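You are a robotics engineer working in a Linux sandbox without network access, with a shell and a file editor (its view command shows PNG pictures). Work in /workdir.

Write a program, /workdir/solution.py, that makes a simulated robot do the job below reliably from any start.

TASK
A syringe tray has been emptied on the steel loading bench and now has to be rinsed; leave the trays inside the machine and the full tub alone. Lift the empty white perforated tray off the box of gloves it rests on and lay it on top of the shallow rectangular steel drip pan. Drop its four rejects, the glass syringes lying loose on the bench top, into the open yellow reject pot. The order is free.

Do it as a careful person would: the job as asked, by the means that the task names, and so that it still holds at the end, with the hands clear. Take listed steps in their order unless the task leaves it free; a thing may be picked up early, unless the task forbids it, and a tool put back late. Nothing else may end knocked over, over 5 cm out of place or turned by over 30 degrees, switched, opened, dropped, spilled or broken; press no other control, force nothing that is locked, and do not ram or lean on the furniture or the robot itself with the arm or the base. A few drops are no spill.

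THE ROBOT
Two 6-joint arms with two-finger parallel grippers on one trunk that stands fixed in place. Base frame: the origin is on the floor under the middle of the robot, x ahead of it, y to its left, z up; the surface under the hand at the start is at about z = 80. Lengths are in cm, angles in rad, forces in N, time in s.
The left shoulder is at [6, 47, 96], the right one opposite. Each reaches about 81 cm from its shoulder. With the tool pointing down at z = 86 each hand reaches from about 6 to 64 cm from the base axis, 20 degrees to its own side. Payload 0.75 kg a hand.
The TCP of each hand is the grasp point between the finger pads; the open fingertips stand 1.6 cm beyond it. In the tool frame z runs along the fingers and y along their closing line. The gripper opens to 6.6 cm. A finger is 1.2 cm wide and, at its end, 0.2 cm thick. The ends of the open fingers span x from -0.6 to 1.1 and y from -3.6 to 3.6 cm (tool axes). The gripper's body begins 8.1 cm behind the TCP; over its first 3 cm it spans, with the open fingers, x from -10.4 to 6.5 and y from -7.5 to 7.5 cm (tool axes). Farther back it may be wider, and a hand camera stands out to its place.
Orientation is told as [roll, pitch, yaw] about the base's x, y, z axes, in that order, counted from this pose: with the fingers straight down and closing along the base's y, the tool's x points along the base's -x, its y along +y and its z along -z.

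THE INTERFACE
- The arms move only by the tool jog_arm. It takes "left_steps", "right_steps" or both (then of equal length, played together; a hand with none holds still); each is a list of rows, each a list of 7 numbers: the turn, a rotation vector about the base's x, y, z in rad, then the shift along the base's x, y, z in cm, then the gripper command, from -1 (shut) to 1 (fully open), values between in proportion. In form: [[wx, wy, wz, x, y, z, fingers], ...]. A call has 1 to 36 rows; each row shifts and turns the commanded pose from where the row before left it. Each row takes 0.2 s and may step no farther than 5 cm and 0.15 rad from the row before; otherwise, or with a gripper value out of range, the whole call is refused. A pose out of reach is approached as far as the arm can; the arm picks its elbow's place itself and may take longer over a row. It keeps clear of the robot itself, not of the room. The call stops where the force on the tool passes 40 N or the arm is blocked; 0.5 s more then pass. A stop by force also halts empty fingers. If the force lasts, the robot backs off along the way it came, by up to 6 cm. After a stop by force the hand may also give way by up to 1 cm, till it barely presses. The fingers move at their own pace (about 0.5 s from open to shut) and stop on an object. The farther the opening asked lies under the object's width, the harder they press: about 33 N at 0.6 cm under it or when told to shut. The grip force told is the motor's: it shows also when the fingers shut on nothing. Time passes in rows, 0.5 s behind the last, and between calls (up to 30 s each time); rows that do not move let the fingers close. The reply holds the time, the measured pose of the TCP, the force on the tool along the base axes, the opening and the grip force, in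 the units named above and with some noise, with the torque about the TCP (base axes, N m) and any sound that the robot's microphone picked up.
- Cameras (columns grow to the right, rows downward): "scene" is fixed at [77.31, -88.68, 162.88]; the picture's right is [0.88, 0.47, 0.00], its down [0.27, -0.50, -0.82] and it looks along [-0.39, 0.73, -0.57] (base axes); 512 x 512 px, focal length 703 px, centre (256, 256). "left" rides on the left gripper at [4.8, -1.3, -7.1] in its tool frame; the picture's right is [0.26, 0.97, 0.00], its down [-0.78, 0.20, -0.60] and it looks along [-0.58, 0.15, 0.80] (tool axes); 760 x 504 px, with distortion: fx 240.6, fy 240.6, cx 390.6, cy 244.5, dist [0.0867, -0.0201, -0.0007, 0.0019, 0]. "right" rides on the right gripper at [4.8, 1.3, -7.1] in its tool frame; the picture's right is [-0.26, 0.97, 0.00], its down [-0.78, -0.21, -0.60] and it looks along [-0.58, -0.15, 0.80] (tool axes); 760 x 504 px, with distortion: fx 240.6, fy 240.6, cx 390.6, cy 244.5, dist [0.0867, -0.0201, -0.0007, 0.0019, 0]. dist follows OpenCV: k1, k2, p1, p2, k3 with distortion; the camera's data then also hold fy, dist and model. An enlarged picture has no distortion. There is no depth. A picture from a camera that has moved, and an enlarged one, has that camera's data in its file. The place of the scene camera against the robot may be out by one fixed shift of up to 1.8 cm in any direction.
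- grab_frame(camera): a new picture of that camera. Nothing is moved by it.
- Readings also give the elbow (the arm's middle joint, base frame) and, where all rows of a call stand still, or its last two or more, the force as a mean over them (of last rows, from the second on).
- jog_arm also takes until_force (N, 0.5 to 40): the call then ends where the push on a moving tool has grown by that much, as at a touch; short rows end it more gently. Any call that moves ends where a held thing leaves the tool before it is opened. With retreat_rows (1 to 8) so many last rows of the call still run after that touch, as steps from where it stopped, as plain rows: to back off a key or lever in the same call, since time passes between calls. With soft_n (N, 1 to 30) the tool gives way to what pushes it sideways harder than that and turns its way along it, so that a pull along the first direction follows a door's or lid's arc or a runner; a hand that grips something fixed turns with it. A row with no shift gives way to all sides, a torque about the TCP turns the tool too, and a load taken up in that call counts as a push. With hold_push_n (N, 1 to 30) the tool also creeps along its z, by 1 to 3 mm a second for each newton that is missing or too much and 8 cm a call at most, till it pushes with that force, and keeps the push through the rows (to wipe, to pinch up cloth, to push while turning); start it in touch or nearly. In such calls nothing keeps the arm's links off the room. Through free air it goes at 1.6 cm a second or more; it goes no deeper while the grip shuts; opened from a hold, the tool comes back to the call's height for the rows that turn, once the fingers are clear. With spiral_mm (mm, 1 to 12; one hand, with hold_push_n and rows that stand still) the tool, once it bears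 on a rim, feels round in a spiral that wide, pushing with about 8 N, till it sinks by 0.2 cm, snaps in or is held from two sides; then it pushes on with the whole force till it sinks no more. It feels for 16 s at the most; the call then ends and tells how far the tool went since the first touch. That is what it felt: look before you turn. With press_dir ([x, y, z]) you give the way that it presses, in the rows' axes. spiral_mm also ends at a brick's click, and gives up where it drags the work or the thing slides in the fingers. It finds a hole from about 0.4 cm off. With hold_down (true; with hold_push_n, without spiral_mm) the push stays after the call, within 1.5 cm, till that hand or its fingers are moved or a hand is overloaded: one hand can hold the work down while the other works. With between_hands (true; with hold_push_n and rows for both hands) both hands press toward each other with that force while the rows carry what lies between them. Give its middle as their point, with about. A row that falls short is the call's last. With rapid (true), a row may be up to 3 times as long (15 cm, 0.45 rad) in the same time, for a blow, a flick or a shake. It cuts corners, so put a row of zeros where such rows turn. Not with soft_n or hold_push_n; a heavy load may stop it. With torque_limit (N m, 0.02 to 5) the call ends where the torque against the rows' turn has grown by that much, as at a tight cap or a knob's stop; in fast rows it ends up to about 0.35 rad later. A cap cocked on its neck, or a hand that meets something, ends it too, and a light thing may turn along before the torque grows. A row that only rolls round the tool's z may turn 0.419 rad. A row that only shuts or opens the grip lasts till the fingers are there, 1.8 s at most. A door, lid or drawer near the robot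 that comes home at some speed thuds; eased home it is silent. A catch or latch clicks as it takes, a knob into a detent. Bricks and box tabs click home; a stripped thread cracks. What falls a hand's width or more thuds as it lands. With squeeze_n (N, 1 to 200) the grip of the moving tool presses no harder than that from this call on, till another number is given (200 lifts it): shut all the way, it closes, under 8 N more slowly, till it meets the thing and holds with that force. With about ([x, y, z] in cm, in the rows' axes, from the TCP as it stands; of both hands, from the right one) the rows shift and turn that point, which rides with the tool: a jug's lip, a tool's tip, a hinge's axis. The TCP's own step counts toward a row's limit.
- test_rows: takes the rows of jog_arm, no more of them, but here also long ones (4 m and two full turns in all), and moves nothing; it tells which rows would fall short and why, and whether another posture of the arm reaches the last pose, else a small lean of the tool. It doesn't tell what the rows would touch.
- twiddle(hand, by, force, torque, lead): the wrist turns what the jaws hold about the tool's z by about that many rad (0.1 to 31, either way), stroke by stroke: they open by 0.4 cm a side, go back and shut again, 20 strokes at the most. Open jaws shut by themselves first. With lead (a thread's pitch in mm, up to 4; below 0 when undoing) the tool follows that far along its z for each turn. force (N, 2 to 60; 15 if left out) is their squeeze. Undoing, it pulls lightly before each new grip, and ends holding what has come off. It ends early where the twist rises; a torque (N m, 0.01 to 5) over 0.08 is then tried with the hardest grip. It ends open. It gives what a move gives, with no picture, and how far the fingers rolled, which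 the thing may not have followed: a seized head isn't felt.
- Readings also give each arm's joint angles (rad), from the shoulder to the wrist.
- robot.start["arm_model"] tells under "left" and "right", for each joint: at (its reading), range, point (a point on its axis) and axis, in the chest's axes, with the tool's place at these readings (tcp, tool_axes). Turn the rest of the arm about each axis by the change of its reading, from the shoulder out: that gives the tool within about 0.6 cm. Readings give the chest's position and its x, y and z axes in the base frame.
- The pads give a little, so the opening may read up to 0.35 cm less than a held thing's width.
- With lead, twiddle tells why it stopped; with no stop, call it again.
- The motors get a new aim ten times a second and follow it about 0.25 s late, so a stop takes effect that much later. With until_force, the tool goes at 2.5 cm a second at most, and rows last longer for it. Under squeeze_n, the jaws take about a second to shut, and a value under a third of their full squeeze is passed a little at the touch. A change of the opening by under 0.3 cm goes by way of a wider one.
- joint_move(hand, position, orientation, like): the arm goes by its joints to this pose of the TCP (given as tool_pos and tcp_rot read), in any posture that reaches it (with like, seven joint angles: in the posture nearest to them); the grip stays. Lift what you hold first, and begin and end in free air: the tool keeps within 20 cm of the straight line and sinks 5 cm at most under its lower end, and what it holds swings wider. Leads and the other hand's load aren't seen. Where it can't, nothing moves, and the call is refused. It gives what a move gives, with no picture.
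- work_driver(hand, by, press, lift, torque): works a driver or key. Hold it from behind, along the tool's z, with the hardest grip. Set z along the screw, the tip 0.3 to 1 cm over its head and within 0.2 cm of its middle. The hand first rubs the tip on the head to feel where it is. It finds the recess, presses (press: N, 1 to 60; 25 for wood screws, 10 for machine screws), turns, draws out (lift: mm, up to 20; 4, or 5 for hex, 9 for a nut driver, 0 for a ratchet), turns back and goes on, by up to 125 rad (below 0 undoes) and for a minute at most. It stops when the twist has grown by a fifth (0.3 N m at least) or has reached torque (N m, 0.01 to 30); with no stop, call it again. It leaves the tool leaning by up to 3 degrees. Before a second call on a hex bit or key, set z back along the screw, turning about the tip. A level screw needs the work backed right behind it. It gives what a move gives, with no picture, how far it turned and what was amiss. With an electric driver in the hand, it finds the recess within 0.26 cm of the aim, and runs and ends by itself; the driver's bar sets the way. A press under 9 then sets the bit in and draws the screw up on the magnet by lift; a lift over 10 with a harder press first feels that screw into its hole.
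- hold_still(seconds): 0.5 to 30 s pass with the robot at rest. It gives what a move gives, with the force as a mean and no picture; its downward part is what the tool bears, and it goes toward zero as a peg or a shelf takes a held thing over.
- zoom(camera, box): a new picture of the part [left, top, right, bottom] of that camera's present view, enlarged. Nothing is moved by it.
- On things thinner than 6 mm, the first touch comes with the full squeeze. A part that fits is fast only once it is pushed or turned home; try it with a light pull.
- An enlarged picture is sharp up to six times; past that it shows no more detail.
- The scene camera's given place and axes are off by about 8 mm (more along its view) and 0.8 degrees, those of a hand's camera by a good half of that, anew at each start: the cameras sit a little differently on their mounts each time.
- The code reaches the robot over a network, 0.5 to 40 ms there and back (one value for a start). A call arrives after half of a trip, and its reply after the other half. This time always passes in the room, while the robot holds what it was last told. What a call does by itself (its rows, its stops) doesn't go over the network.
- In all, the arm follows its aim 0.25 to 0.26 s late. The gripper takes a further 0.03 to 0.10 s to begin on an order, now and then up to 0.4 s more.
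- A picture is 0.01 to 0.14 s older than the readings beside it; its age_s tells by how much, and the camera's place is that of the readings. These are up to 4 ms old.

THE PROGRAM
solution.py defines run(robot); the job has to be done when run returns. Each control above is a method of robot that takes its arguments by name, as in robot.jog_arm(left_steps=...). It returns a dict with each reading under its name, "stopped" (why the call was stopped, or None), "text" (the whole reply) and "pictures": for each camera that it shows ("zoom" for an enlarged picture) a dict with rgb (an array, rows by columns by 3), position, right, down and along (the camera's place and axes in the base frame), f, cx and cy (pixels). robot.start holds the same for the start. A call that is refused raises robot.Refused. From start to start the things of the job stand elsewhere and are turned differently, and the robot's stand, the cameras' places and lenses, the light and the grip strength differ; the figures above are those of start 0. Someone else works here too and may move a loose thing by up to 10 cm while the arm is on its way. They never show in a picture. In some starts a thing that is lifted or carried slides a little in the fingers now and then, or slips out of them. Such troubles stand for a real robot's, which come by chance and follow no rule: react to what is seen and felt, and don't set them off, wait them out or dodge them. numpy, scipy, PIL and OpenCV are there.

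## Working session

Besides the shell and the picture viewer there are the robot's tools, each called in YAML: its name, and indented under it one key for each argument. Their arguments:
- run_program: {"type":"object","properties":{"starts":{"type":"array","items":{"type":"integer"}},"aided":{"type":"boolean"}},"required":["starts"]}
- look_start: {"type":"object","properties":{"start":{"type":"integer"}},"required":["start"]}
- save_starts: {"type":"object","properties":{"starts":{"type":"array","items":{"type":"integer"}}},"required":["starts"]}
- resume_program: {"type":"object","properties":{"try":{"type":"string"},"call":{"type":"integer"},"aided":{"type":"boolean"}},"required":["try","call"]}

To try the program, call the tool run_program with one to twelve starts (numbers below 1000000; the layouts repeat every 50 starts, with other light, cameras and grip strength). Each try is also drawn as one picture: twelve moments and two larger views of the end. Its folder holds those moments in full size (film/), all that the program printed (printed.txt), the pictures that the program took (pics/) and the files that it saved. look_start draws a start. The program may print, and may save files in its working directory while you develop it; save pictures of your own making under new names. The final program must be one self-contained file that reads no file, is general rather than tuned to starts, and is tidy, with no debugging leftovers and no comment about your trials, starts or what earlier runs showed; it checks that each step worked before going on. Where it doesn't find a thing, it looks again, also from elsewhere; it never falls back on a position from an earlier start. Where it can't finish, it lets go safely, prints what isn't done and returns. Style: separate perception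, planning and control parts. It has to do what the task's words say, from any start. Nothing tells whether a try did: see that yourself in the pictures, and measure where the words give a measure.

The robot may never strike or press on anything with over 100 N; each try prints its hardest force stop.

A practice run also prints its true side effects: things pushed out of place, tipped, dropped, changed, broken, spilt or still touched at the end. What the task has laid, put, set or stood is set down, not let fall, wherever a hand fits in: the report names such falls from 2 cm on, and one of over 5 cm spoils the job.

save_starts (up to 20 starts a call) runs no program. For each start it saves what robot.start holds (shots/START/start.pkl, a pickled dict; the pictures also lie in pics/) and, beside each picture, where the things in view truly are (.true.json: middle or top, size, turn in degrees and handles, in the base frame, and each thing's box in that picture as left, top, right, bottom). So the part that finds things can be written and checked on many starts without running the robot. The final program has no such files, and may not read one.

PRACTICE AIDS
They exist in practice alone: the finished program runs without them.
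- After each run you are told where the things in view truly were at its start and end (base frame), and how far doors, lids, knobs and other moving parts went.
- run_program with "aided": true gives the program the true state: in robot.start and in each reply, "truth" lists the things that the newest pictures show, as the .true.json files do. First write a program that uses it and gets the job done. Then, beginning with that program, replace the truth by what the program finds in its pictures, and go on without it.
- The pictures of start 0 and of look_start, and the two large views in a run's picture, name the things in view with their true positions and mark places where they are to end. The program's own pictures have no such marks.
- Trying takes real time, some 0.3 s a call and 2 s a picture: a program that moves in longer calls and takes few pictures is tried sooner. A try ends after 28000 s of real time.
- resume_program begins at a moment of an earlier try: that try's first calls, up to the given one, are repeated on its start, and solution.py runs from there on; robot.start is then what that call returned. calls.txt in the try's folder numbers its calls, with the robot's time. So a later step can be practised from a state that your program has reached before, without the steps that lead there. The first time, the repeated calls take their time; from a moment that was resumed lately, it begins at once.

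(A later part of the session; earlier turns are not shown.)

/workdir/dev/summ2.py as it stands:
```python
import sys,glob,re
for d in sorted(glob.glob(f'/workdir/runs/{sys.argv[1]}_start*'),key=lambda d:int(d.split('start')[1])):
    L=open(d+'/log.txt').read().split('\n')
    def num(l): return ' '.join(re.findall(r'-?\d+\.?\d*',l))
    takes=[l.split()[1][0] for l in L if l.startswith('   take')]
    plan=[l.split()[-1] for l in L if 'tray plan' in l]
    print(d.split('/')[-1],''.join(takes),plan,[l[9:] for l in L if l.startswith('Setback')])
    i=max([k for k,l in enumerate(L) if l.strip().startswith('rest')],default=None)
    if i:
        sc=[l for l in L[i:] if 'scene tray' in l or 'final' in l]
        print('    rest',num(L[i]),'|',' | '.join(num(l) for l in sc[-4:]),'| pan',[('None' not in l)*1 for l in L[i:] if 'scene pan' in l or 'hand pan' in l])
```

run_program:
  starts: [7,6,11,13,14,15,16,17,18,19,20,21]

```text
start 7: the program ran to its end; ended at 270 s after 178 calls; force stops 0; side effects: none; picture: runs/016_start7/film.png
truly, at the start (base frame, cm): empty syringe tray middle [52.0, 18.0, 87.5], turned -90.0 degrees; steel drip pan middle [44.5, -10.1, 81.4], turned 51.0 degrees; sound sample syringe middle [25.9, -8.0, 80.5], turned -90.0 degrees; reject pot middle [28.1, 15.4, 85.9], turned 1.0 degrees; sound sample syringe middle [25.9, -13.0, 80.5], turned -90.0 degrees; sound sample syringe middle [25.9, -18.0, 80.5], turned -90.0 degrees; cracked sample syringe middle [25.9, -23.0, 80.5], turned -90.0 degrees; tip cap middle [22.5, -23.0, 80.4], turned -90.0 degrees; magnifying glass middle [51.5, 64.5, 80.9], turned -85.0 degrees; tip cap middle [22.5, -18.0, 80.4], turned -90.0 degrees; tip cap middle [22.5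, -13.0, 80.4], turned -90.0 degrees; tip cap middle [22.5, -8.0, 80.4], turned -90.0 degrees; sponge middle [51.0, 45.0, 81.6]; batch card middle [63.0, 67.0, 80.0], turned -86.0 degrees; wiping cloth middle [57.8, 86.8, 80.1]
truly, at the end (base frame, cm): empty syringe tray middle [44.2, -10.4, 83.7], turned -66.0 degrees; steel drip pan middle [44.5, -10.1, 81.4], turned 51.0 degrees; reject pot middle [28.2, 15.5, 85.9], turned 1.0 degrees
truly, parts that move: right bench drawer slides from 0 (shut) to 340 (open) mm: 0 at the start, 0 to 0 on the way, 0 at the end; left bench drawer slides from 0 (shut) to 340 (open) mm: 0 at the start, 0 to 0 on the way, 0 at the end; tare button slides from 0 (shut) to 2 (open) mm: -0 at the start, -0 to -0 on the way, -0 at the end
Done.

start 6: the program ran to its end; ended at 340 s after 224 calls; force stops 0; side effects: drip pan was pushed out of place; picture: runs/016_start6/film.png
truly, at the start (base frame, cm): empty syringe tray middle [57.0, 18.0, 87.5], turned -90.0 degrees; steel drip pan middle [54.5, -14.6, 81.4], turned 100.0 degrees; sound sample syringe middle [30.9, -8.0, 80.5], turned -90.0 degrees; reject pot middle [32.3, 14.0, 85.9], turned -160.0 degrees; sound sample syringe middle [30.9, -13.0, 80.5], turned -90.0 degrees; sound sample syringe middle [30.9, -18.0, 80.5], turned -90.0 degrees; cracked sample syringe middle [30.9, -23.0, 80.5], turned -90.0 degrees; tip cap middle [27.5, -18.0, 80.4], turned -90.0 degrees; tip cap middle [27.5, -23.0, 80.4], turned -90.0 degrees; tip cap middle [27.5, -13.0, 80.4], turned -90.0 degrees; tip cap middle [27.5, -8.0, 80.4], turned -90.0 degrees; magnifying glass middle [56.5, 64.5, 80.9], turned -85.0 degrees; sponge middle [56.0, 45.0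, 81.6]; batch card middle [68.0, 67.0, 80.0], turned -86.0 degrees; wiping cloth middle [62.8, 86.8, 80.1]
truly, at the end (base frame, cm): empty syringe tray middle [56.0, -23.6, 83.6], turned -84.0 degrees; steel drip pan middle [48.7, -21.1, 81.4], turned 99.0 degrees; reject pot middle [32.3, 14.0, 85.9], turned -159.0 degrees; magnifying glass middle [56.5, 64.5, 80.9], turned -85.0 degrees; sponge middle [56.0, 45.0, 81.6]; batch card middle [68.0, 67.0, 80.0], turned -86.0 degrees; wiping cloth middle [62.8, 86.8, 80.1]
truly, parts that move: right bench drawer slides from 0 (shut) to 340 (open) mm: 0 at the start, 0 to 0 on the way, 0 at the end; left bench drawer slides from 0 (shut) to 340 (open) mm: 0 at the start, 0 to 0 on the way, 0 at the end
Setback: the right hand's camera does not see the tray
Setback: the right hand's camera does not see the tray
Setback: the right hand's camera does not see the tray
Setback: the right hand's camera does not see the tray
Not done: the tray does not lie on the drip pan

start 11: the program ran to its end; ended at 403 s after 231 calls; force stops 0; side effects: none; picture: runs/016_start11/film.png
truly, at the start (base frame, cm): empty syringe tray middle [57.0, 28.0, 87.5], turned -90.0 degrees; steel drip pan middle [47.8, -7.9, 81.4], turned 73.0 degrees; sound sample syringe middle [30.9, 2.0, 80.5], turned -90.0 degrees; reject pot middle [32.3, 23.7, 85.9], turned 80.0 degrees; sound sample syringe middle [30.9, -3.0, 80.5], turned -90.0 degrees; sound sample syringe middle [30.9, -8.0, 80.5], turned -90.0 degrees; cracked sample syringe middle [30.9, -13.0, 80.5], turned -90.0 degrees; tip cap middle [27.5, -8.0, 80.4], turned -90.0 degrees; tip cap middle [27.5, -13.0, 80.4], turned -90.0 degrees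; tip cap middle [27.5, -3.0, 80.4], turned -90.0 degrees; tip cap middle [27.5, 2.0, 80.4], turned -90.0 degrees; magnifying glass middle [56.5, 74.5, 80.9], turned -85.0 degrees; sponge middle [56.0, 55.0, 81.6]; left bench drawer middle [42.8, 74.0, 67.3], slid to 0.0 (shut 0.0, open 34.0)
truly, at the end (base frame, cm): empty syringe tray middle [47.9, -7.2, 83.7], turned -74.0 degrees; steel drip pan middle [47.8, -7.9, 81.4], turned 73.0 degrees; reject pot middle [32.3, 23.7, 85.9], turned 80.0 degrees; sponge middle [56.0, 55.0, 81.6]
truly, parts that move: left bench drawer slides from 0 (shut) to 340 (open) mm: 0 at the start, 0 to 0 on the way, 0 at the end; right bench drawer slides from 0 (shut) to 340 (open) mm: 0 at the start, 0 to 0 on the way, 0 at the end; tare button slides from 0 (shut) to 2 (open) mm: -0 at the start, -0 to -0 on the way, -0 at the end
Done.

start 13: the program ran to its end; ended at 267 s after 185 calls; force stops 0; side effects: none; picture: runs/016_start13/film.png
truly, at the start (base frame, cm): empty syringe tray middle [52.0, 28.0, 87.5], turned -90.0 degrees; steel drip pan middle [54.2, 5.5, 81.4], turned 151.0 degrees; sound sample syringe middle [25.9, 2.0, 80.5], turned -90.0 degrees; reject pot middle [28.3, 18.8, 85.9], turned 147.0 degrees; sound sample syringe middle [25.9, -3.0, 80.5], turned -90.0 degrees; sound sample syringe middle [25.9, -8.0, 80.5], turned -90.0 degrees; cracked sample syringe middle [25.9, -13.0, 80.5], turned -90.0 degrees; tip cap middle [22.5, -8.0, 80.4], turned -90.0 degrees; tip cap middle [22.5, -3.0, 80.4], turned -90.0 degrees; tip cap middle [22.5, -13.0, 80.4], turned -90.0 degrees; tip cap middle [22.5, 2.0, 80.4], turned -90.0 degrees; box of nitrile gloves middle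 [52.0, 28.0, 83.3], turned 0.0 degrees
truly, at the end (base frame, cm): empty syringe tray middle [54.3, 5.4, 83.7], turned -90.0 degrees; steel drip pan middle [54.2, 5.5, 81.4], turned 151.0 degrees; reject pot middle [28.3, 18.8, 85.9], turned 147.0 degrees; sponge middle [51.0, 55.0, 81.6]
truly, parts that move: tare button slides from 0 (shut) to 2 (open) mm: -0 at the start, -0 to -0 on the way, -0 at the end; right bench drawer slides from 0 (shut) to 340 (open) mm: 0 at the start, 0 to 0 on the way, 0 at the end
Done.

start 14: the program ran to its end; ended at 264 s after 180 calls; force stops 0; side effects: none; picture: runs/016_start14/film.png
truly, at the start (base frame, cm): empty syringe tray middle [52.0, 23.0, 87.5], turned -90.0 degrees; steel drip pan middle [45.3, -2.5, 81.4], turned -129.0 degrees; sound sample syringe middle [25.9, -3.0, 80.5], turned -90.0 degrees; reject pot middle [30.1, 19.5, 85.9], turned 176.0 degrees; sound sample syringe middle [25.9, -8.0, 80.5], turned -90.0 degrees; sound sample syringe middle [25.9, -13.0, 80.5], turned -90.0 degrees; cracked sample syringe middle [25.9, -18.0, 80.5], turned -90.0 degrees; tip cap middle [22.5, -8.0, 80.4], turned -90.0 degrees; tip cap middle [22.5, -13.0, 80.4], turned -90.0 degrees; tip cap middle [22.5, -3.0, 80.4], turned -90.0 degrees; tip cap middle [22.5, -18.0, 80.4], turned -90.0 degrees; magnifying glass middle [51.5, 69.5, 80.9], turned -85.0 degrees; sponge middle [51.0, 50.0, 81.6]; batch card middle [63.0, 72.0, 80.0], turned -86.0 degrees; wiping cloth middle [57.8, 91.8, 80.1]
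truly, at the end (base frame, cm): empty syringe tray middle [45.7, -2.0, 83.7], turned -90.0 degrees; steel drip pan middle [45.3, -2.5, 81.4], turned -129.0 degrees; reject pot middle [30.1, 19.6, 85.9], turned 176.0 degrees; sponge middle [51.0, 50.0, 81.6]
truly, parts that move: tare button slides from 0 (shut) to 2 (open) mm: -0 at the start, -0 to -0 on the way, -0 at the end; right bench drawer slides from 0 (shut) to 340 (open) mm: 0 at the start, 0 to 0 on the way, 0 at the end
Done.

start 15: the program ran to its end; ended at 292 s after 184 calls; force stops 0; side effects: none; picture: runs/016_start15/film.png
truly, at the start (base frame, cm): empty syringe tray middle [52.0, 18.0, 87.5], turned -90.0 degrees; steel drip pan middle [47.2, -1.9, 81.4], turned 69.0 degrees; sound sample syringe middle [25.9, -8.0, 80.5], turned -90.0 degrees; reject pot middle [27.2, 8.6, 85.9], turned 103.0 degrees; sound sample syringe middle [25.9, -13.0, 80.5], turned -90.0 degrees; sound sample syringe middle [25.9, -18.0, 80.5], turned -90.0 degrees; cracked sample syringe middle [25.9, -23.0, 80.5], turned -90.0 degrees; tip cap middle [22.5, -23.0, 80.4], turned -90.0 degrees; tip cap middle [22.5, -18.0, 80.4], turned -90.0 degrees; tip cap middle [22.5, -8.0, 80.4], turned -90.0 degrees; tip cap middle [22.5, -13.0, 80.4], turned -90.0 degrees; box of nitrile gloves middle [52.0, 18.0, 83.3], turned 0.0 degrees
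truly, at the end (base frame, cm): empty syringe tray middle [46.8, -1.8, 83.7], turned -90.0 degrees; steel drip pan middle [47.2, -1.9, 81.4], turned 69.0 degrees; reject pot middle [27.2, 8.7, 85.9], turned 103.0 degrees
truly, parts that move: tare button slides from 0 (shut) to 2 (open) mm: -0 at the start, -0 to -0 on the way, -0 at the end; right bench drawer slides from 0 (shut) to 340 (open) mm: 0 at the start, 0 to 0 on the way, 0 at the end; left bench drawer slides from 0 (shut) to 340 (open) mm: 0 at the start, 0 to 0 on the way, 0 at the end
Done.

start 16: the program ran to its end; ended at 288 s after 191 calls; force stops 1, the hardest at 40 N; side effects: none; picture: runs/016_start16/film.png
truly, at the start (base frame, cm): empty syringe tray middle [52.0, 23.0, 87.5], turned -90.0 degrees; steel drip pan middle [55.3, 2.5, 81.4], turned -32.0 degrees; sound sample syringe middle [25.9, -3.0, 80.5], turned -90.0 degrees; reject pot middle [28.3, 17.3, 85.9], turned -131.0 degrees; sound sample syringe middle [25.9, -8.0, 80.5], turned -90.0 degrees; sound sample syringe middle [25.9, -13.0, 80.5], turned -90.0 degrees; cracked sample syringe middle [25.9, -18.0, 80.5], turned -90.0 degrees; tip cap middle [22.5, -8.0, 80.4], turned -90.0 degrees; tip cap middle [22.5, -13.0, 80.4], turned -90.0 degrees; tip cap middle [22.5, -3.0, 80.4], turned -90.0 degrees; tip cap middle [22.5, -18.0, 80.4], turned -90.0 degrees; magnifying glass middle [51.5, 69.5, 80.9], turned -85.0 degrees; sponge middle [51.0, 50.0, 81.6]; batch card middle [63.0, 72.0, 80.0], turned -86.0 degrees; wiping cloth middle [57.8, 91.8, 80.1]
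truly, at the end (base frame, cm): empty syringe tray middle [55.6, 2.5, 83.7], turned -91.0 degrees; steel drip pan middle [55.3, 2.5, 81.4], turned -32.0 degrees; reject pot middle [28.3, 17.4, 85.9], turned -131.0 degrees; magnifying glass middle [51.5, 69.5, 80.9], turned -85.0 degrees
truly, parts that move: tare button slides from 0 (shut) to 2 (open) mm: -0 at the start, -0 to -0 on the way, -0 at the end; right bench drawer slides from 0 (shut) to 340 (open) mm: 0 at the start, 0 to 0 on the way, 0 at the end; left bench drawer slides from 0 (shut) to 340 (open) mm: 0 at the start, 0 to 0 on the way, 0 at the end
Setback: the right arm was held up: stopped in row 1 (right hand): the force on the tool passed its limit at 40 N (the readings are from after the stop); the commanded pose is now the measured one
Done.

start 17: the program ran to its end; ended at 277 s after 180 calls; force stops 0; side effects: none; picture: runs/016_start17/film.png
truly, at the start (base frame, cm): empty syringe tray middle [52.0, 23.0, 87.5], turned -90.0 degrees; steel drip pan middle [56.4, -9.7, 81.4], turned 78.0 degrees; sound sample syringe middle [25.9, -3.0, 80.5], turned -90.0 degrees; reject pot middle [31.3, 7.4, 85.9], turned -132.0 degrees; sound sample syringe middle [25.9, -8.0, 80.5], turned -90.0 degrees; sound sample syringe middle [25.9, -13.0, 80.5], turned -90.0 degrees; cracked sample syringe middle [25.9, -18.0, 80.5], turned -90.0 degrees; tip cap middle [22.5, -18.0, 80.4], turned -90.0 degrees; tip cap middle [22.5, -13.0, 80.4], turned -90.0 degrees; tip cap middle [22.5, -8.0, 80.4], turned -90.0 degrees; magnifying glass middle [51.5, 69.5, 80.9], turned -85.0 degrees; tip cap middle [22.5, -3.0, 80.4], turned -90.0 degrees; sponge middle [51.0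, 50.0, 81.6]; batch card middle [63.0, 72.0, 80.0], turned -86.0 degrees; wiping cloth middle [57.8, 91.8, 80.1]
truly, at the end (base frame, cm): empty syringe tray middle [56.0, -10.5, 83.7], turned -85.0 degrees; steel drip pan middle [56.4, -9.7, 81.4], turned 78.0 degrees; reject pot middle [31.3, 7.5, 85.9], turned -132.0 degrees; sponge middle [51.0, 50.0, 81.6]
truly, parts that move: tare button slides from 0 (shut) to 2 (open) mm: -0 at the start, -0 to -0 on the way, -0 at the end; right bench drawer slides from 0 (shut) to 340 (open) mm: 0 at the start, 0 to 0 on the way, 0 at the end
Done.

start 18: the program ran to its end; ended at 334 s after 247 calls; force stops 0; side effects: none; picture: runs/016_start18/film.png
truly, at the start (base frame, cm): empty syringe tray middle [52.0, 23.0, 87.5], turned -90.0 degrees; steel drip pan middle [52.9, -1.1, 81.4], turned 72.0 degrees; sound sample syringe middle [25.9, -3.0, 80.5], turned -90.0 degrees; reject pot middle [26.0, 9.4, 85.9], turned -5.0 degrees; sound sample syringe middle [25.9, -8.0, 80.5], turned -90.0 degrees; sound sample syringe middle [25.9, -13.0, 80.5], turned -90.0 degrees; cracked sample syringe middle [25.9, -18.0, 80.5], turned -90.0 degrees; tip cap middle [22.5, -18.0, 80.4], turned -90.0 degrees; tip cap middle [22.5, -13.0, 80.4], turned -90.0 degrees; tip cap middle [22.5, -8.0, 80.4], turned -90.0 degrees; magnifying glass middle [51.5, 69.5, 80.9], turned -85.0 degrees; tip cap middle [22.5, -3.0, 80.4], turned -90.0 degrees; sponge middle [51.0, 50.0, 81.6]; batch card middle [63.0, 72.0, 80.0], turned -86.0 degrees; wiping cloth middle [57.8, 91.8, 80.1]
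truly, at the end (base frame, cm): empty syringe tray middle [50.6, -3.4, 83.7], turned -91.0 degrees; steel drip pan middle [52.9, -1.1, 81.4], turned 72.0 degrees; sound sample syringe middle [27.3, -3.2, 80.5], turned -85.0 degrees; reject pot middle [26.0, 9.5, 85.9], turned -5.0 degrees; sponge middle [51.0, 50.0, 81.6]; magnifying glass middle [51.5, 69.5, 80.9], turned -85.0 degrees
truly, parts that move: tare button slides from 0 (shut) to 2 (open) mm: -0 at the start, -0 to -0 on the way, -0 at the end; right bench drawer slides from 0 (shut) to 340 (open) mm: 0 at the start, 0 to 0 on the way, 0 at the end; left bench drawer slides from 0 (shut) to 340 (open) mm: 0 at the start, 0 to 0 on the way, 0 at the end
Setback: the syringe is not where it was seen
Setback: the syringe is not where it was seen
Setback: the pot is not where it was seen
Setback: the pot is not where it was seen
Setback: the pot is not where it was seen
Setback: the pot is not where it was seen
Setback: the pot is not where it was seen
Setback: the pot is not where it was seen
Setback: the pot is not where it was seen
Setback: the pot is not where it was seen
Setback: the pot is not where it was seen
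Setback: the pot is not where it was seen
Setback: the pot is not where it was seen
Setback: things have been moved
Not done: 1 of the syringes did not get into the pot

start 19: the program ran to its end; ended at 242 s after 162 calls; force stops 0; side effects: none; picture: runs/016_start19/film.png
truly, at the start (base frame, cm): empty syringe tray middle [52.0, 23.0, 87.5], turned -90.0 degrees; steel drip pan middle [51.3, -6.6, 81.4], turned -99.0 degrees; sound sample syringe middle [25.9, -3.0, 80.5], turned -90.0 degrees; reject pot middle [26.4, 17.7, 85.9], turned -173.0 degrees; sound sample syringe middle [25.9, -8.0, 80.5], turned -90.0 degrees; sound sample syringe middle [25.9, -13.0, 80.5], turned -90.0 degrees; cracked sample syringe middle [25.9, -18.0, 80.5], turned -90.0 degrees; tip cap middle [22.5, -13.0, 80.4], turned -90.0 degrees; tip cap middle [22.5, -8.0, 80.4], turned -90.0 degrees; tip cap middle [22.5, -18.0, 80.4], turned -90.0 degrees; tip cap middle [22.5, -3.0, 80.4], turned -90.0 degrees; box of nitrile gloves middle [52.0, 23.0, 83.3], turned 0.0 degrees
truly, at the end (base frame, cm): empty syringe tray middle [50.7, -7.2, 83.7], turned -83.0 degrees; steel drip pan middle [51.3, -6.6, 81.4], turned -99.0 degrees; sound sample syringe middle [27.4, 18.5, 81.3], turned 160.0 degrees; reject pot middle [26.4, 17.8, 85.9], turned -173.0 degrees; sound sample syringe middle [26.1, 18.8, 81.4], turned -20.0 degrees; sound sample syringe middle [25.4, 18.7, 80.9], turned -18.0 degrees; cracked sample syringe middle [27.6, 17.0, 80.9], turned 145.0 degrees; magnifying glass middle [51.5, 69.5, 80.9], turned -85.0 degrees; box of nitrile gloves middle [52.0, 23.0, 83.3], turned 0.0 degrees; ink pad middle [78.5, 69.0, 80.8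], turned -90.0 degrees
truly, parts that move: right bench drawer slides from 0 (shut) to 340 (open) mm: 0 at the start, 0 to 0 on the way, 0 at the end; left bench drawer slides from 0 (shut) to 340 (open) mm: 0 at the start, 0 to 0 on the way, 0 at the end
Done.

start 20: the program ran to its end; ended at 278 s after 190 calls; force stops 0; side effects: none; picture: runs/016_start20/film.png
truly, at the start (base frame, cm): empty syringe tray middle [52.0, 23.0, 87.5], turned -90.0 degrees; steel drip pan middle [49.8, 0.0, 81.4], turned -91.0 degrees; sound sample syringe middle [25.9, -3.0, 80.5], turned -90.0 degrees; reject pot middle [27.2, 12.5, 85.9], turned 43.0 degrees; sound sample syringe middle [25.9, -8.0, 80.5], turned -90.0 degrees; sound sample syringe middle [25.9, -13.0, 80.5], turned -90.0 degrees; cracked sample syringe middle [25.9, -18.0, 80.5], turned -90.0 degrees; tip cap middle [22.5, -18.0, 80.4], turned -90.0 degrees; tip cap middle [22.5, -13.0, 80.4], turned -90.0 degrees; tip cap middle [22.5, -8.0, 80.4], turned -90.0 degrees; magnifying glass middle [51.5, 69.5, 80.9], turned -85.0 degrees; tip cap middle [22.5, -3.0, 80.4], turned -90.0 degrees; sponge middle [51.0, 50.0, 81.6]; batch card middle [63.0, 72.0, 80.0], turned -86.0 degrees; wiping cloth middle [57.8, 91.8, 80.1]
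truly, at the end (base frame, cm): empty syringe tray middle [46.2, -3.9, 83.7], turned -95.0 degrees; steel drip pan middle [49.8, 0.0, 81.4], turned -91.0 degrees; reject pot middle [27.2, 12.6, 85.9], turned 43.0 degrees; sponge middle [51.0, 50.0, 81.6]
truly, parts that move: tare button slides from 0 (shut) to 2 (open) mm: -0 at the start, -0 to -0 on the way, -0 at the end; right bench drawer slides from 0 (shut) to 340 (open) mm: 0 at the start, 0 to 0 on the way, 0 at the end; left bench drawer slides from 0 (shut) to 340 (open) mm: 0 at the start, 0 to 0 on the way, 0 at the end
Setback: things have been moved
Done.

start 21: the program ran to its end; ended at 368 s after 214 calls; force stops 0; side effects: none; picture: runs/016_start21/film.png
truly, at the start (base frame, cm): empty syringe tray middle [52.0, 23.0, 87.5], turned -90.0 degrees; steel drip pan middle [59.5, 3.6, 81.4], turned 102.0 degrees; sound sample syringe middle [25.9, -3.0, 80.5], turned -90.0 degrees; reject pot middle [29.8, 10.1, 85.9], turned -48.0 degrees; sound sample syringe middle [25.9, -8.0, 80.5], turned -90.0 degrees; sound sample syringe middle [25.9, -13.0, 80.5], turned -90.0 degrees; cracked sample syringe middle [25.9, -18.0, 80.5], turned -90.0 degrees; tip cap middle [22.5, -13.0, 80.4], turned -90.0 degrees; tip cap middle [22.5, -8.0, 80.4], turned -90.0 degrees; tip cap middle [22.5, -18.0, 80.4], turned -90.0 degrees; tip cap middle [22.5, -3.0, 80.4], turned -90.0 degrees; magnifying glass middle [51.5, 69.5, 80.9], turned -85.0 degrees; sponge middle [51.0, 50.0, 81.6]; batch card middle [63.0, 72.0, 80.0], turned -86.0 degrees; wiping cloth middle [57.8, 91.8, 80.1]
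truly, at the end (base frame, cm): empty syringe tray middle [59.1, 3.0, 83.7], turned -91.0 degrees; steel drip pan middle [59.5, 3.6, 81.4], turned 102.0 degrees; reject pot middle [29.9, 10.2, 85.9], turned -48.0 degrees; sponge middle [51.0, 50.0, 81.6]
truly, parts that move: tare button slides from 0 (shut) to 2 (open) mm: -0 at the start, -0 to -0 on the way, -0 at the end; right bench drawer slides from 0 (shut) to 340 (open) mm: 0 at the start, 0 to 0 on the way, 0 at the end; left bench drawer slides from 0 (shut) to 340 (open) mm: 0 at the start, 0 to 0 on the way, 0 at the end
Setback: the syringe is not where it was seen
Setback: the syringe is not where it was seen
Setback: the syringe is not where it was seen
Done.
```

```bash
cd /workdir; python3 dev/summ2.py 016 | cut -c1-330; awk '/tray plan/{f=1} f{print; n++} n>58{exit}' runs/016_start6/log.txt | cut -c1-170
```

```text
016_start6 rrrr ['right', 'right', 'right', 'right', 'right'] ["the right hand's camera does not see the tray", "the right hand's camera does not see the tray", "the right hand's camera does not see the tray", "the right hand's camera does not see the tray"]
    rest 52.08 -16.09 84.7 0. 0. 0. | 54.39 -24.2 84.54 0.3 1. 5. | 54.39 -24.2 84.54 0.3 1. 5. | 54.39 -24.2 84.54 0.3 1. 5. | 54.39 -24.2 84.54 0.3 1. 5. | pan [1, 1]
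016_start7 rrrr ['left'] []
    rest 42.59 -9. 84.7 0. 0. 24. | 42.48 -8.79 84.67 0. 0. 23.9 | 42.48 -8.79 84.66 -0. 0. 24. | 42.48 -8.79 84.67 0. 0. 23.9 | 42.48 -8.79 84.66 -0. 0. 23.9 | pan [0, 1]
016_start11 lllrl ['left'] []
    rest 46.92 -8.71 84.7 0. 0. 16. | 46.89 -8.29 84.67 0. -0. 16.2 | 46.89 -8.29 84.67 0. -0. 16.2 | 46.89 -8.29 84.67 0. -0. 16.2 | 46.89 -8.28 84.67 0. -0. 16.2 | pan [0, 0]
016_start13 rrrr ['left'] []
    rest 53.99 6.4 84.7 0. 0. 0. | 54.07 6.62 84.67 0.1 0. 0.1 | 54.07 6.62 84.67 0.1 0. 0.1 | 54.07 6.62 84.68 0.1 -0. 0.1 | 54.07 6.62 84.68 0. -0. 0.1 | pan [0, 1]
016_start14 rrrr ['left'] []
    rest 44.67 -3.26 84.7 0. 0. 0. | 44.92 -3.01 84.69 0. -0. 0.3 | 44.92 -3.01 84.69 0. -0. 0.3 | 44.92 -3.01 84.69 0. -0. 0.3 | 44.92 -3.02 84.68 0. -0. 0.3 | pan [0, 1]
016_start15 rrrr ['left'] []
    rest 46.18 -2.21 84.7 0. 0. 0. | 46.39 -1.84 84.68 0. 0. 0.5 | 46.39 -1.84 84.68 0. 0. 0.5 | 46.39 -1.84 84.69 0. 0. 0.5 | 46.39 -1.83 84.68 0. 0. 0.5 | pan [0, 0]
016_start16 rrrrr ['left'] ['the right arm was held up: stopped in row 1 (right hand): the force on the tool passed its limit at 40 N (the readings are from after the stop); the commanded pose is now the measured one']
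    rest 53.61 1.85 84.7 0. 0. 0. | 53.87 1.93 84.71 0. -0. -0.2 | 53.87 1.93 84.71 0. -0. -0.2 | 53.87 1.93 84.71 0. -0. -0.2 | 53.87 1.93 84.71 0. -0. -0.3 | pan [0, 1]
016_start17 rrrr ['left'] []
    rest 56.11 -9.58 84.7 0. 0. 4. | 56.4 -9.2 84.69 0. 0. 4.3 | 56.4 -9.2 84.69 0. 0. 4.3 | 56.4 -9.2 84.69 0. 0. 4.3 | 56.4 -9.2 84.69 0. 0. 4.3 | pan [0, 1]
016_start18 rrrrrr ['left'] ['the syringe is not where it was seen', 'the syringe is not where it was seen', 'the pot is not where it was seen', 'the pot is not where it was seen', 'the pot is not where it was seen', 'the pot is not where it was seen', 'the pot is not where it was seen', 'the pot is not where it was seen', 'the 
    rest 51.87 -4.16 84.7 0. 0. 0. | 52.07 -3.85 84.67 0.6 -0.6 -0.2 | 52.07 -3.85 84.67 0.6 -0.6 -0.2 | 52.07 -3.86 84.67 0.6 -0.6 -0.2 | 52.07 -3.85 84.67 0.6 -0.6 -0.2 | pan [0, 1]
016_start19 rrrr ['right'] []
    rest 49.8 -7.87 84.7 0. 0. 8. | 50.06 -7.41 84.68 -0. 0. 7.1 | 50.06 -7.41 84.68 -0. 0. 7.1 | 50.06 -7.41 84.68 0. 0. 7.1 | 50.06 -7.41 84.68 -0. 0. 7.1 | pan [1, 1]
016_start20 rrrr ['left'] ['things have been moved']
    rest 46.04 -2.23 84.7 0. 0. -4. | 46.09 -2.02 84.67 0.6 -0.9 -4.4 | 46.09 -2.02 84.67 0.6 -0.9 -4.4 | 46.09 -2.03 84.67 0.6 -0.9 -4.4 | 46.09 -2.02 84.66 0.6 -0.9 -4.4 | pan [0, 1]
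016_start21 rrrrrrr ['left'] ['the syringe is not where it was seen', 'the syringe is not where it was seen', 'the syringe is not where it was seen']
    rest 57.46 3.06 84.7 0. 0. 0. | 58.04 3.36 84.69 -0. 0. -1. | 58.04 3.36 84.69 -0. 0. -1. | 58.04 3.36 84.69 -0. 0. -1. | 58.04 3.36 84.68 -0. 0. -1. | pan [0, 1]
   tray plan right
   r t=190.3 n=0 joint_move p=[ 46.44 -59.47 124.3 ] w=2.21 gf=0.1 F=[-1.  0.  7.] q=[-0.3  -0.4   2.2  -0.02 -0.48  0.02] 
   r t=195.7 n=24  p=[41.88  1.61 94.36] w=6.57 gf=0.0 F=[ -8. -12.   3.] q=[ 0.99  0.49  1.84  0.33 -0.54  1.32] 
      scene tray (array([55.69, 17.43, 88.49]), array([-0. , -0. , -0.5]))
      pot (array([30.85, 13.78, 91.7 ]), array([0., 0., 0.]))
      hand tray (array([59.97, 16.3 , 86.01]), array([ 1. ,  4.5, -3. ]))
      err [-4.24  0.49  1.34] [-1.07 -4.53  2.5 ]
   r t=198.6 n=8  p=[45.91  2.11 86.01] w=6.57 gf=0.2 F=[ -8. -10.   7.] q=[ 0.92  0.74  1.7   0.15 -0.62  1.54] 
   r t=199.6 n=2  p=[46.47  1.89 86.26] w=6.57 gf=0.0 F=[ -9. -10.   5.] q=[ 0.91  0.74  1.69  0.16 -0.62  1.54] 
   r t=201.1 n=5  p=[49.47  5.36 86.17] w=6.57 gf=0.2 F=[-12. -13.   6.] q=[ 0.9   0.85  1.45  0.18 -0.5   1.51] 
   r t=202.5 n=4  p=[51.43  7.49 86.18] w=6.57 gf=0.0 F=[-15. -15.   6.] q=[ 0.9   0.93  1.28  0.23 -0.41  1.45] 
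   r t=204.1 n=4 {'squeeze_n': 200} p=[51.74  7.82 87.29] w=2.19 gf=32.9 F=[-3. -2.  5.] q=[ 0.9   0.93  1.26  0.23 -0.41  1.44] 
   r t=207.2 n=13  p=[51.41  7.12 93.82] w=1.67 gf=33.1 F=[ 10.  11. -10.] q=[ 0.9   0.81  1.35  0.2  -0.47  1.48] 
      scene tray (array([55.34, 17.03, 94.53]), array([-3.2,  2.5, -0.3]))
      err [-4.56  0.39  0.66] [-1.42 -5.16  2.45]
   r t=209.5 n=7  p=[ 52.12   7.96 101.86] w=1.67 gf=33.0 F=[ -1.  -1. -11.] q=[ 0.9   0.72  1.25  0.27 -0.35  1.41] 
      scene tray (array([ 56.27,  17.64, 103.21]), array([-0.7,  0.5, -1. ]))
      err [-4.44  0.29  0.59] [-1.68 -5.3   1.61]
      rest (array([ 52.08, -16.09,  84.7 ]), array([0., 0., 0.]))
   r t=215.6 n=21  p=[ 48.45 -25.59 102.02] w=1.67 gf=33.1 F=[14.  5. -6.] q=[ 0.24  0.05  2.24 -0.95 -0.73  2.35] 
      scene tray (array([ 51.27, -14.8 , 100.79]), array([-6.6,  9. ,  2.7]))
      err [-5.09  0.91  0.23] [-1.89 -2.89  5.  ]
      scene pan (array([ 53.11, -14.94,  82.8 ]), array([0. , 0. , 9.9]))
      hand pan (array([ 52.37, -15.84,  82.8 ]), array([ 0. ,  0. , 11.9]))
      pot (array([30.82, 13.78, 91.7 ]), array([0., 0., 0.]))
   r t=220.2 n=11  p=[ 48.95 -26.15  94.13] w=1.67 gf=33.1 F=[ 2. -1.  6.] q=[ 0.24  0.28  2.31 -0.66 -0.95  1.95] 
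      scene tray (array([ 52.34, -15.65,  93.7 ]), array([-6.5,  5.3,  0. ]))
      err [-5.03  0.97  0.49] [-1.12 -3.03  4.79]
   r t=222.2 n=6  p=[ 48.81 -26.03  89.04] w=1.67 gf=33.0 F=[-9. -3.  7.] q=[ 0.25  0.42  2.31 -0.61 -0.99  1.86] 
      scene tray (array([ 52.28, -15.63,  88.16]), array([-8.2,  7.8, -0.4]))
      err [-4.97  0.97  0.69] [-0.74 -3.05  4.76]
   r t=223.5 n=2  p=[ 48.91 -25.99  88.21] w=1.67 gf=33.1 F=[-9. -1.  7.] q=[ 0.25  0.46  2.3  -0.61 -1.02  1.85] 
      scene tray (array([ 52.31, -15.51,  87.43]), array([-8.1,  7.5,  0.1]))
      err [-4.96  0.98  0.72] [-0.67 -3.    4.77]
   r t=225.7 n=7  p=[ 49.27 -26.15  86.65] w=3.49 gf=0.2 F=[-10.  -2.   3.] q=[ 0.25  0.47  2.27 -0.65 -0.93  1.85] 
   r t=227.7 n=7  p=[ 49.44 -25.87  85.34] w=4.95 gf=0.0 F=[-10.  -4.   7.] q=[ 0.26  0.47  2.25 -0.66 -0.84  1.88] 
   r t=229.8 n=8  p=[ 50.41 -25.35  85.93] w=6.23 gf=0.0 F=[-13.  -6.  24.] q=[ 0.28  0.45  2.2  -0.69 -0.74  1.95] 
      scene tray (array([ 53.41, -15.23,  85.34]), array([-0.8,  4.6,  1.2]))
   r t=231.7 n=5 {'hold_push_n': 2, 'press_dir': [-0.0, -0.0, -1.0]} p=[ 50.32 -25.38  86.05] w=6.37 gf=0.0 F=[4. 3. 8.] q=[ 0.28  0.43  2.2  -0.71 -0.7   1.97] 
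      scene tray (array([ 53.36, -15.32,  85.39]), array([-0.8,  5. ,  1.1]))
   r t=235.6 n=15 {'hold_push_n': 2, 'press_dir': [-0.0, -0.0, -1.0]} p=[ 45.18 -31.25  85.95] w=6.37 gf=0.1 F=[13.  7.  8.] q=[ 0.12  0.33  2.43 -0.82 -0.84  1.92] 
      scene tray (array([ 48.25, -21.2 ,  85.38]), array([-0.8,  5. ,  0.8]))
   r t=237.5 n=5  p=[ 43.73 -31.68  90.49] w=6.61 gf=0.0 F=[ -1.   0. -10.] q=[ 0.12  0.1   2.45 -1.07 -0.66  2.24] 
   r t=245.4 n=36  p=[ 48.79 -58.36 122.46] w=6.61 gf=0.2 F=[ 2. -0. -9.] q=[-0.3  -0.33  2.17 -0.17 -0.49  0.2 ] 
   r t=246.5 n=3  p=[ 47.77 -59.76 124.14] w=6.61 gf=0.0 F=[ 5. -1. -6.] q=[-0.32 -0.36  2.16 -0.13 -0.47  0.1 ] 
      tray (array([ 54.38, -24.18,  84.55]), array([0.3, 1. , 5. ]))
      final tray (array([ 54.39, -24.2 ,  84.54]), array([0.3, 1. , 5. ]))
      tray (array([ 54.38, -24.18,  84.55]), array([0.3, 1. , 5. ]))
      pot (array([30.86, 13.78, 91.7 ]), array([0., 0., 0.]))
      pinch right 12.1 6.0 True
   tray plan right
   r t=257.1 n=36  p=[ 42.62 -41.15  93.69] w=6.61 gf=0.0 F=[ 1. -1.  5.] q=[-0.3   0.03  2.43 -1.55 -0.96  2.25] 
   r t=258.0 n=2  p=[ 41.63 -40.63  93.01] w=6.61 gf=0.1 F=[2. 0. 5.] q=[-0.3   0.04  2.44 -1.59 -0.97  2.32] 
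      scene tray (array([ 54.39, -24.2 ,  84.54]), array([0.3, 1. , 5. ]))
      pot (array([30.85, 13.79, 91.7 ]), array([0., 0., 0.]))
      hand tray (array([ 60.55, -26.95,  83.71]), array([ 1.1,  1.5, -0.3]))
   r t=259.9 n=3  p=[ 41.81 -40.72  93.44] w=6.61 gf=0.1 F=[-10.   6.   2.] q=[-0.31  0.06  2.39 -1.67 -1.03  2.4 ] 
      scene tray (array([ 54.39, -24.2 ,  84.54]), array([0.3, 1. , 5. ]))
      pot (array([30.85, 13.78, 91.7 ]), array([0., 0., 0.]))
```

```bash
cd /workdir/dev; ls; wc -l src/*.py; ls ../runs | tail -30
```

```text
D.pkl
build.sh
cache
cam.py
common.py
e1.py
e2.py
e3.py
e4.py
e5.py
e6.py
ed.py
lat.py
lib0.py
m.png
m2.png
mont.py
old_x_arm.py
src
src_v1
summ.py
summ2.py
t1.py
t10.py
t11.py
t2.py
t3.py
t4.py
t5.py
t6.py
t7.py
t8.py
t9.py
  112 src/a_geom.py
   86 src/b_cam.py
  107 src/c_tray.py
   71 src/d_syringe.py
   48 src/e_pot.py
   74 src/f_pan.py
   70 src/k_kin.py
   66 src/l_room.py
  106 src/m_plan.py
   88 src/n_trayplan.py
  122 src/p_arm.py
  100 src/q_place.py
  185 src/r_syringes.py
  191 src/s_tray.py
   14 src/x_debug.py
 1440 total
008_start8
009_start2
010_start2
011_start2
012_start2
013_start0
013_start1
013_start3
013_start4
014_start10
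014_start11
014_start12
014_start5
014_start6
014_start7
014_start8
014_start9
015_start7
016_start11
016_start13
016_start14
016_start15
016_start16
016_start17
016_start18
016_start19
016_start20
016_start21
016_start6
016_start7
```

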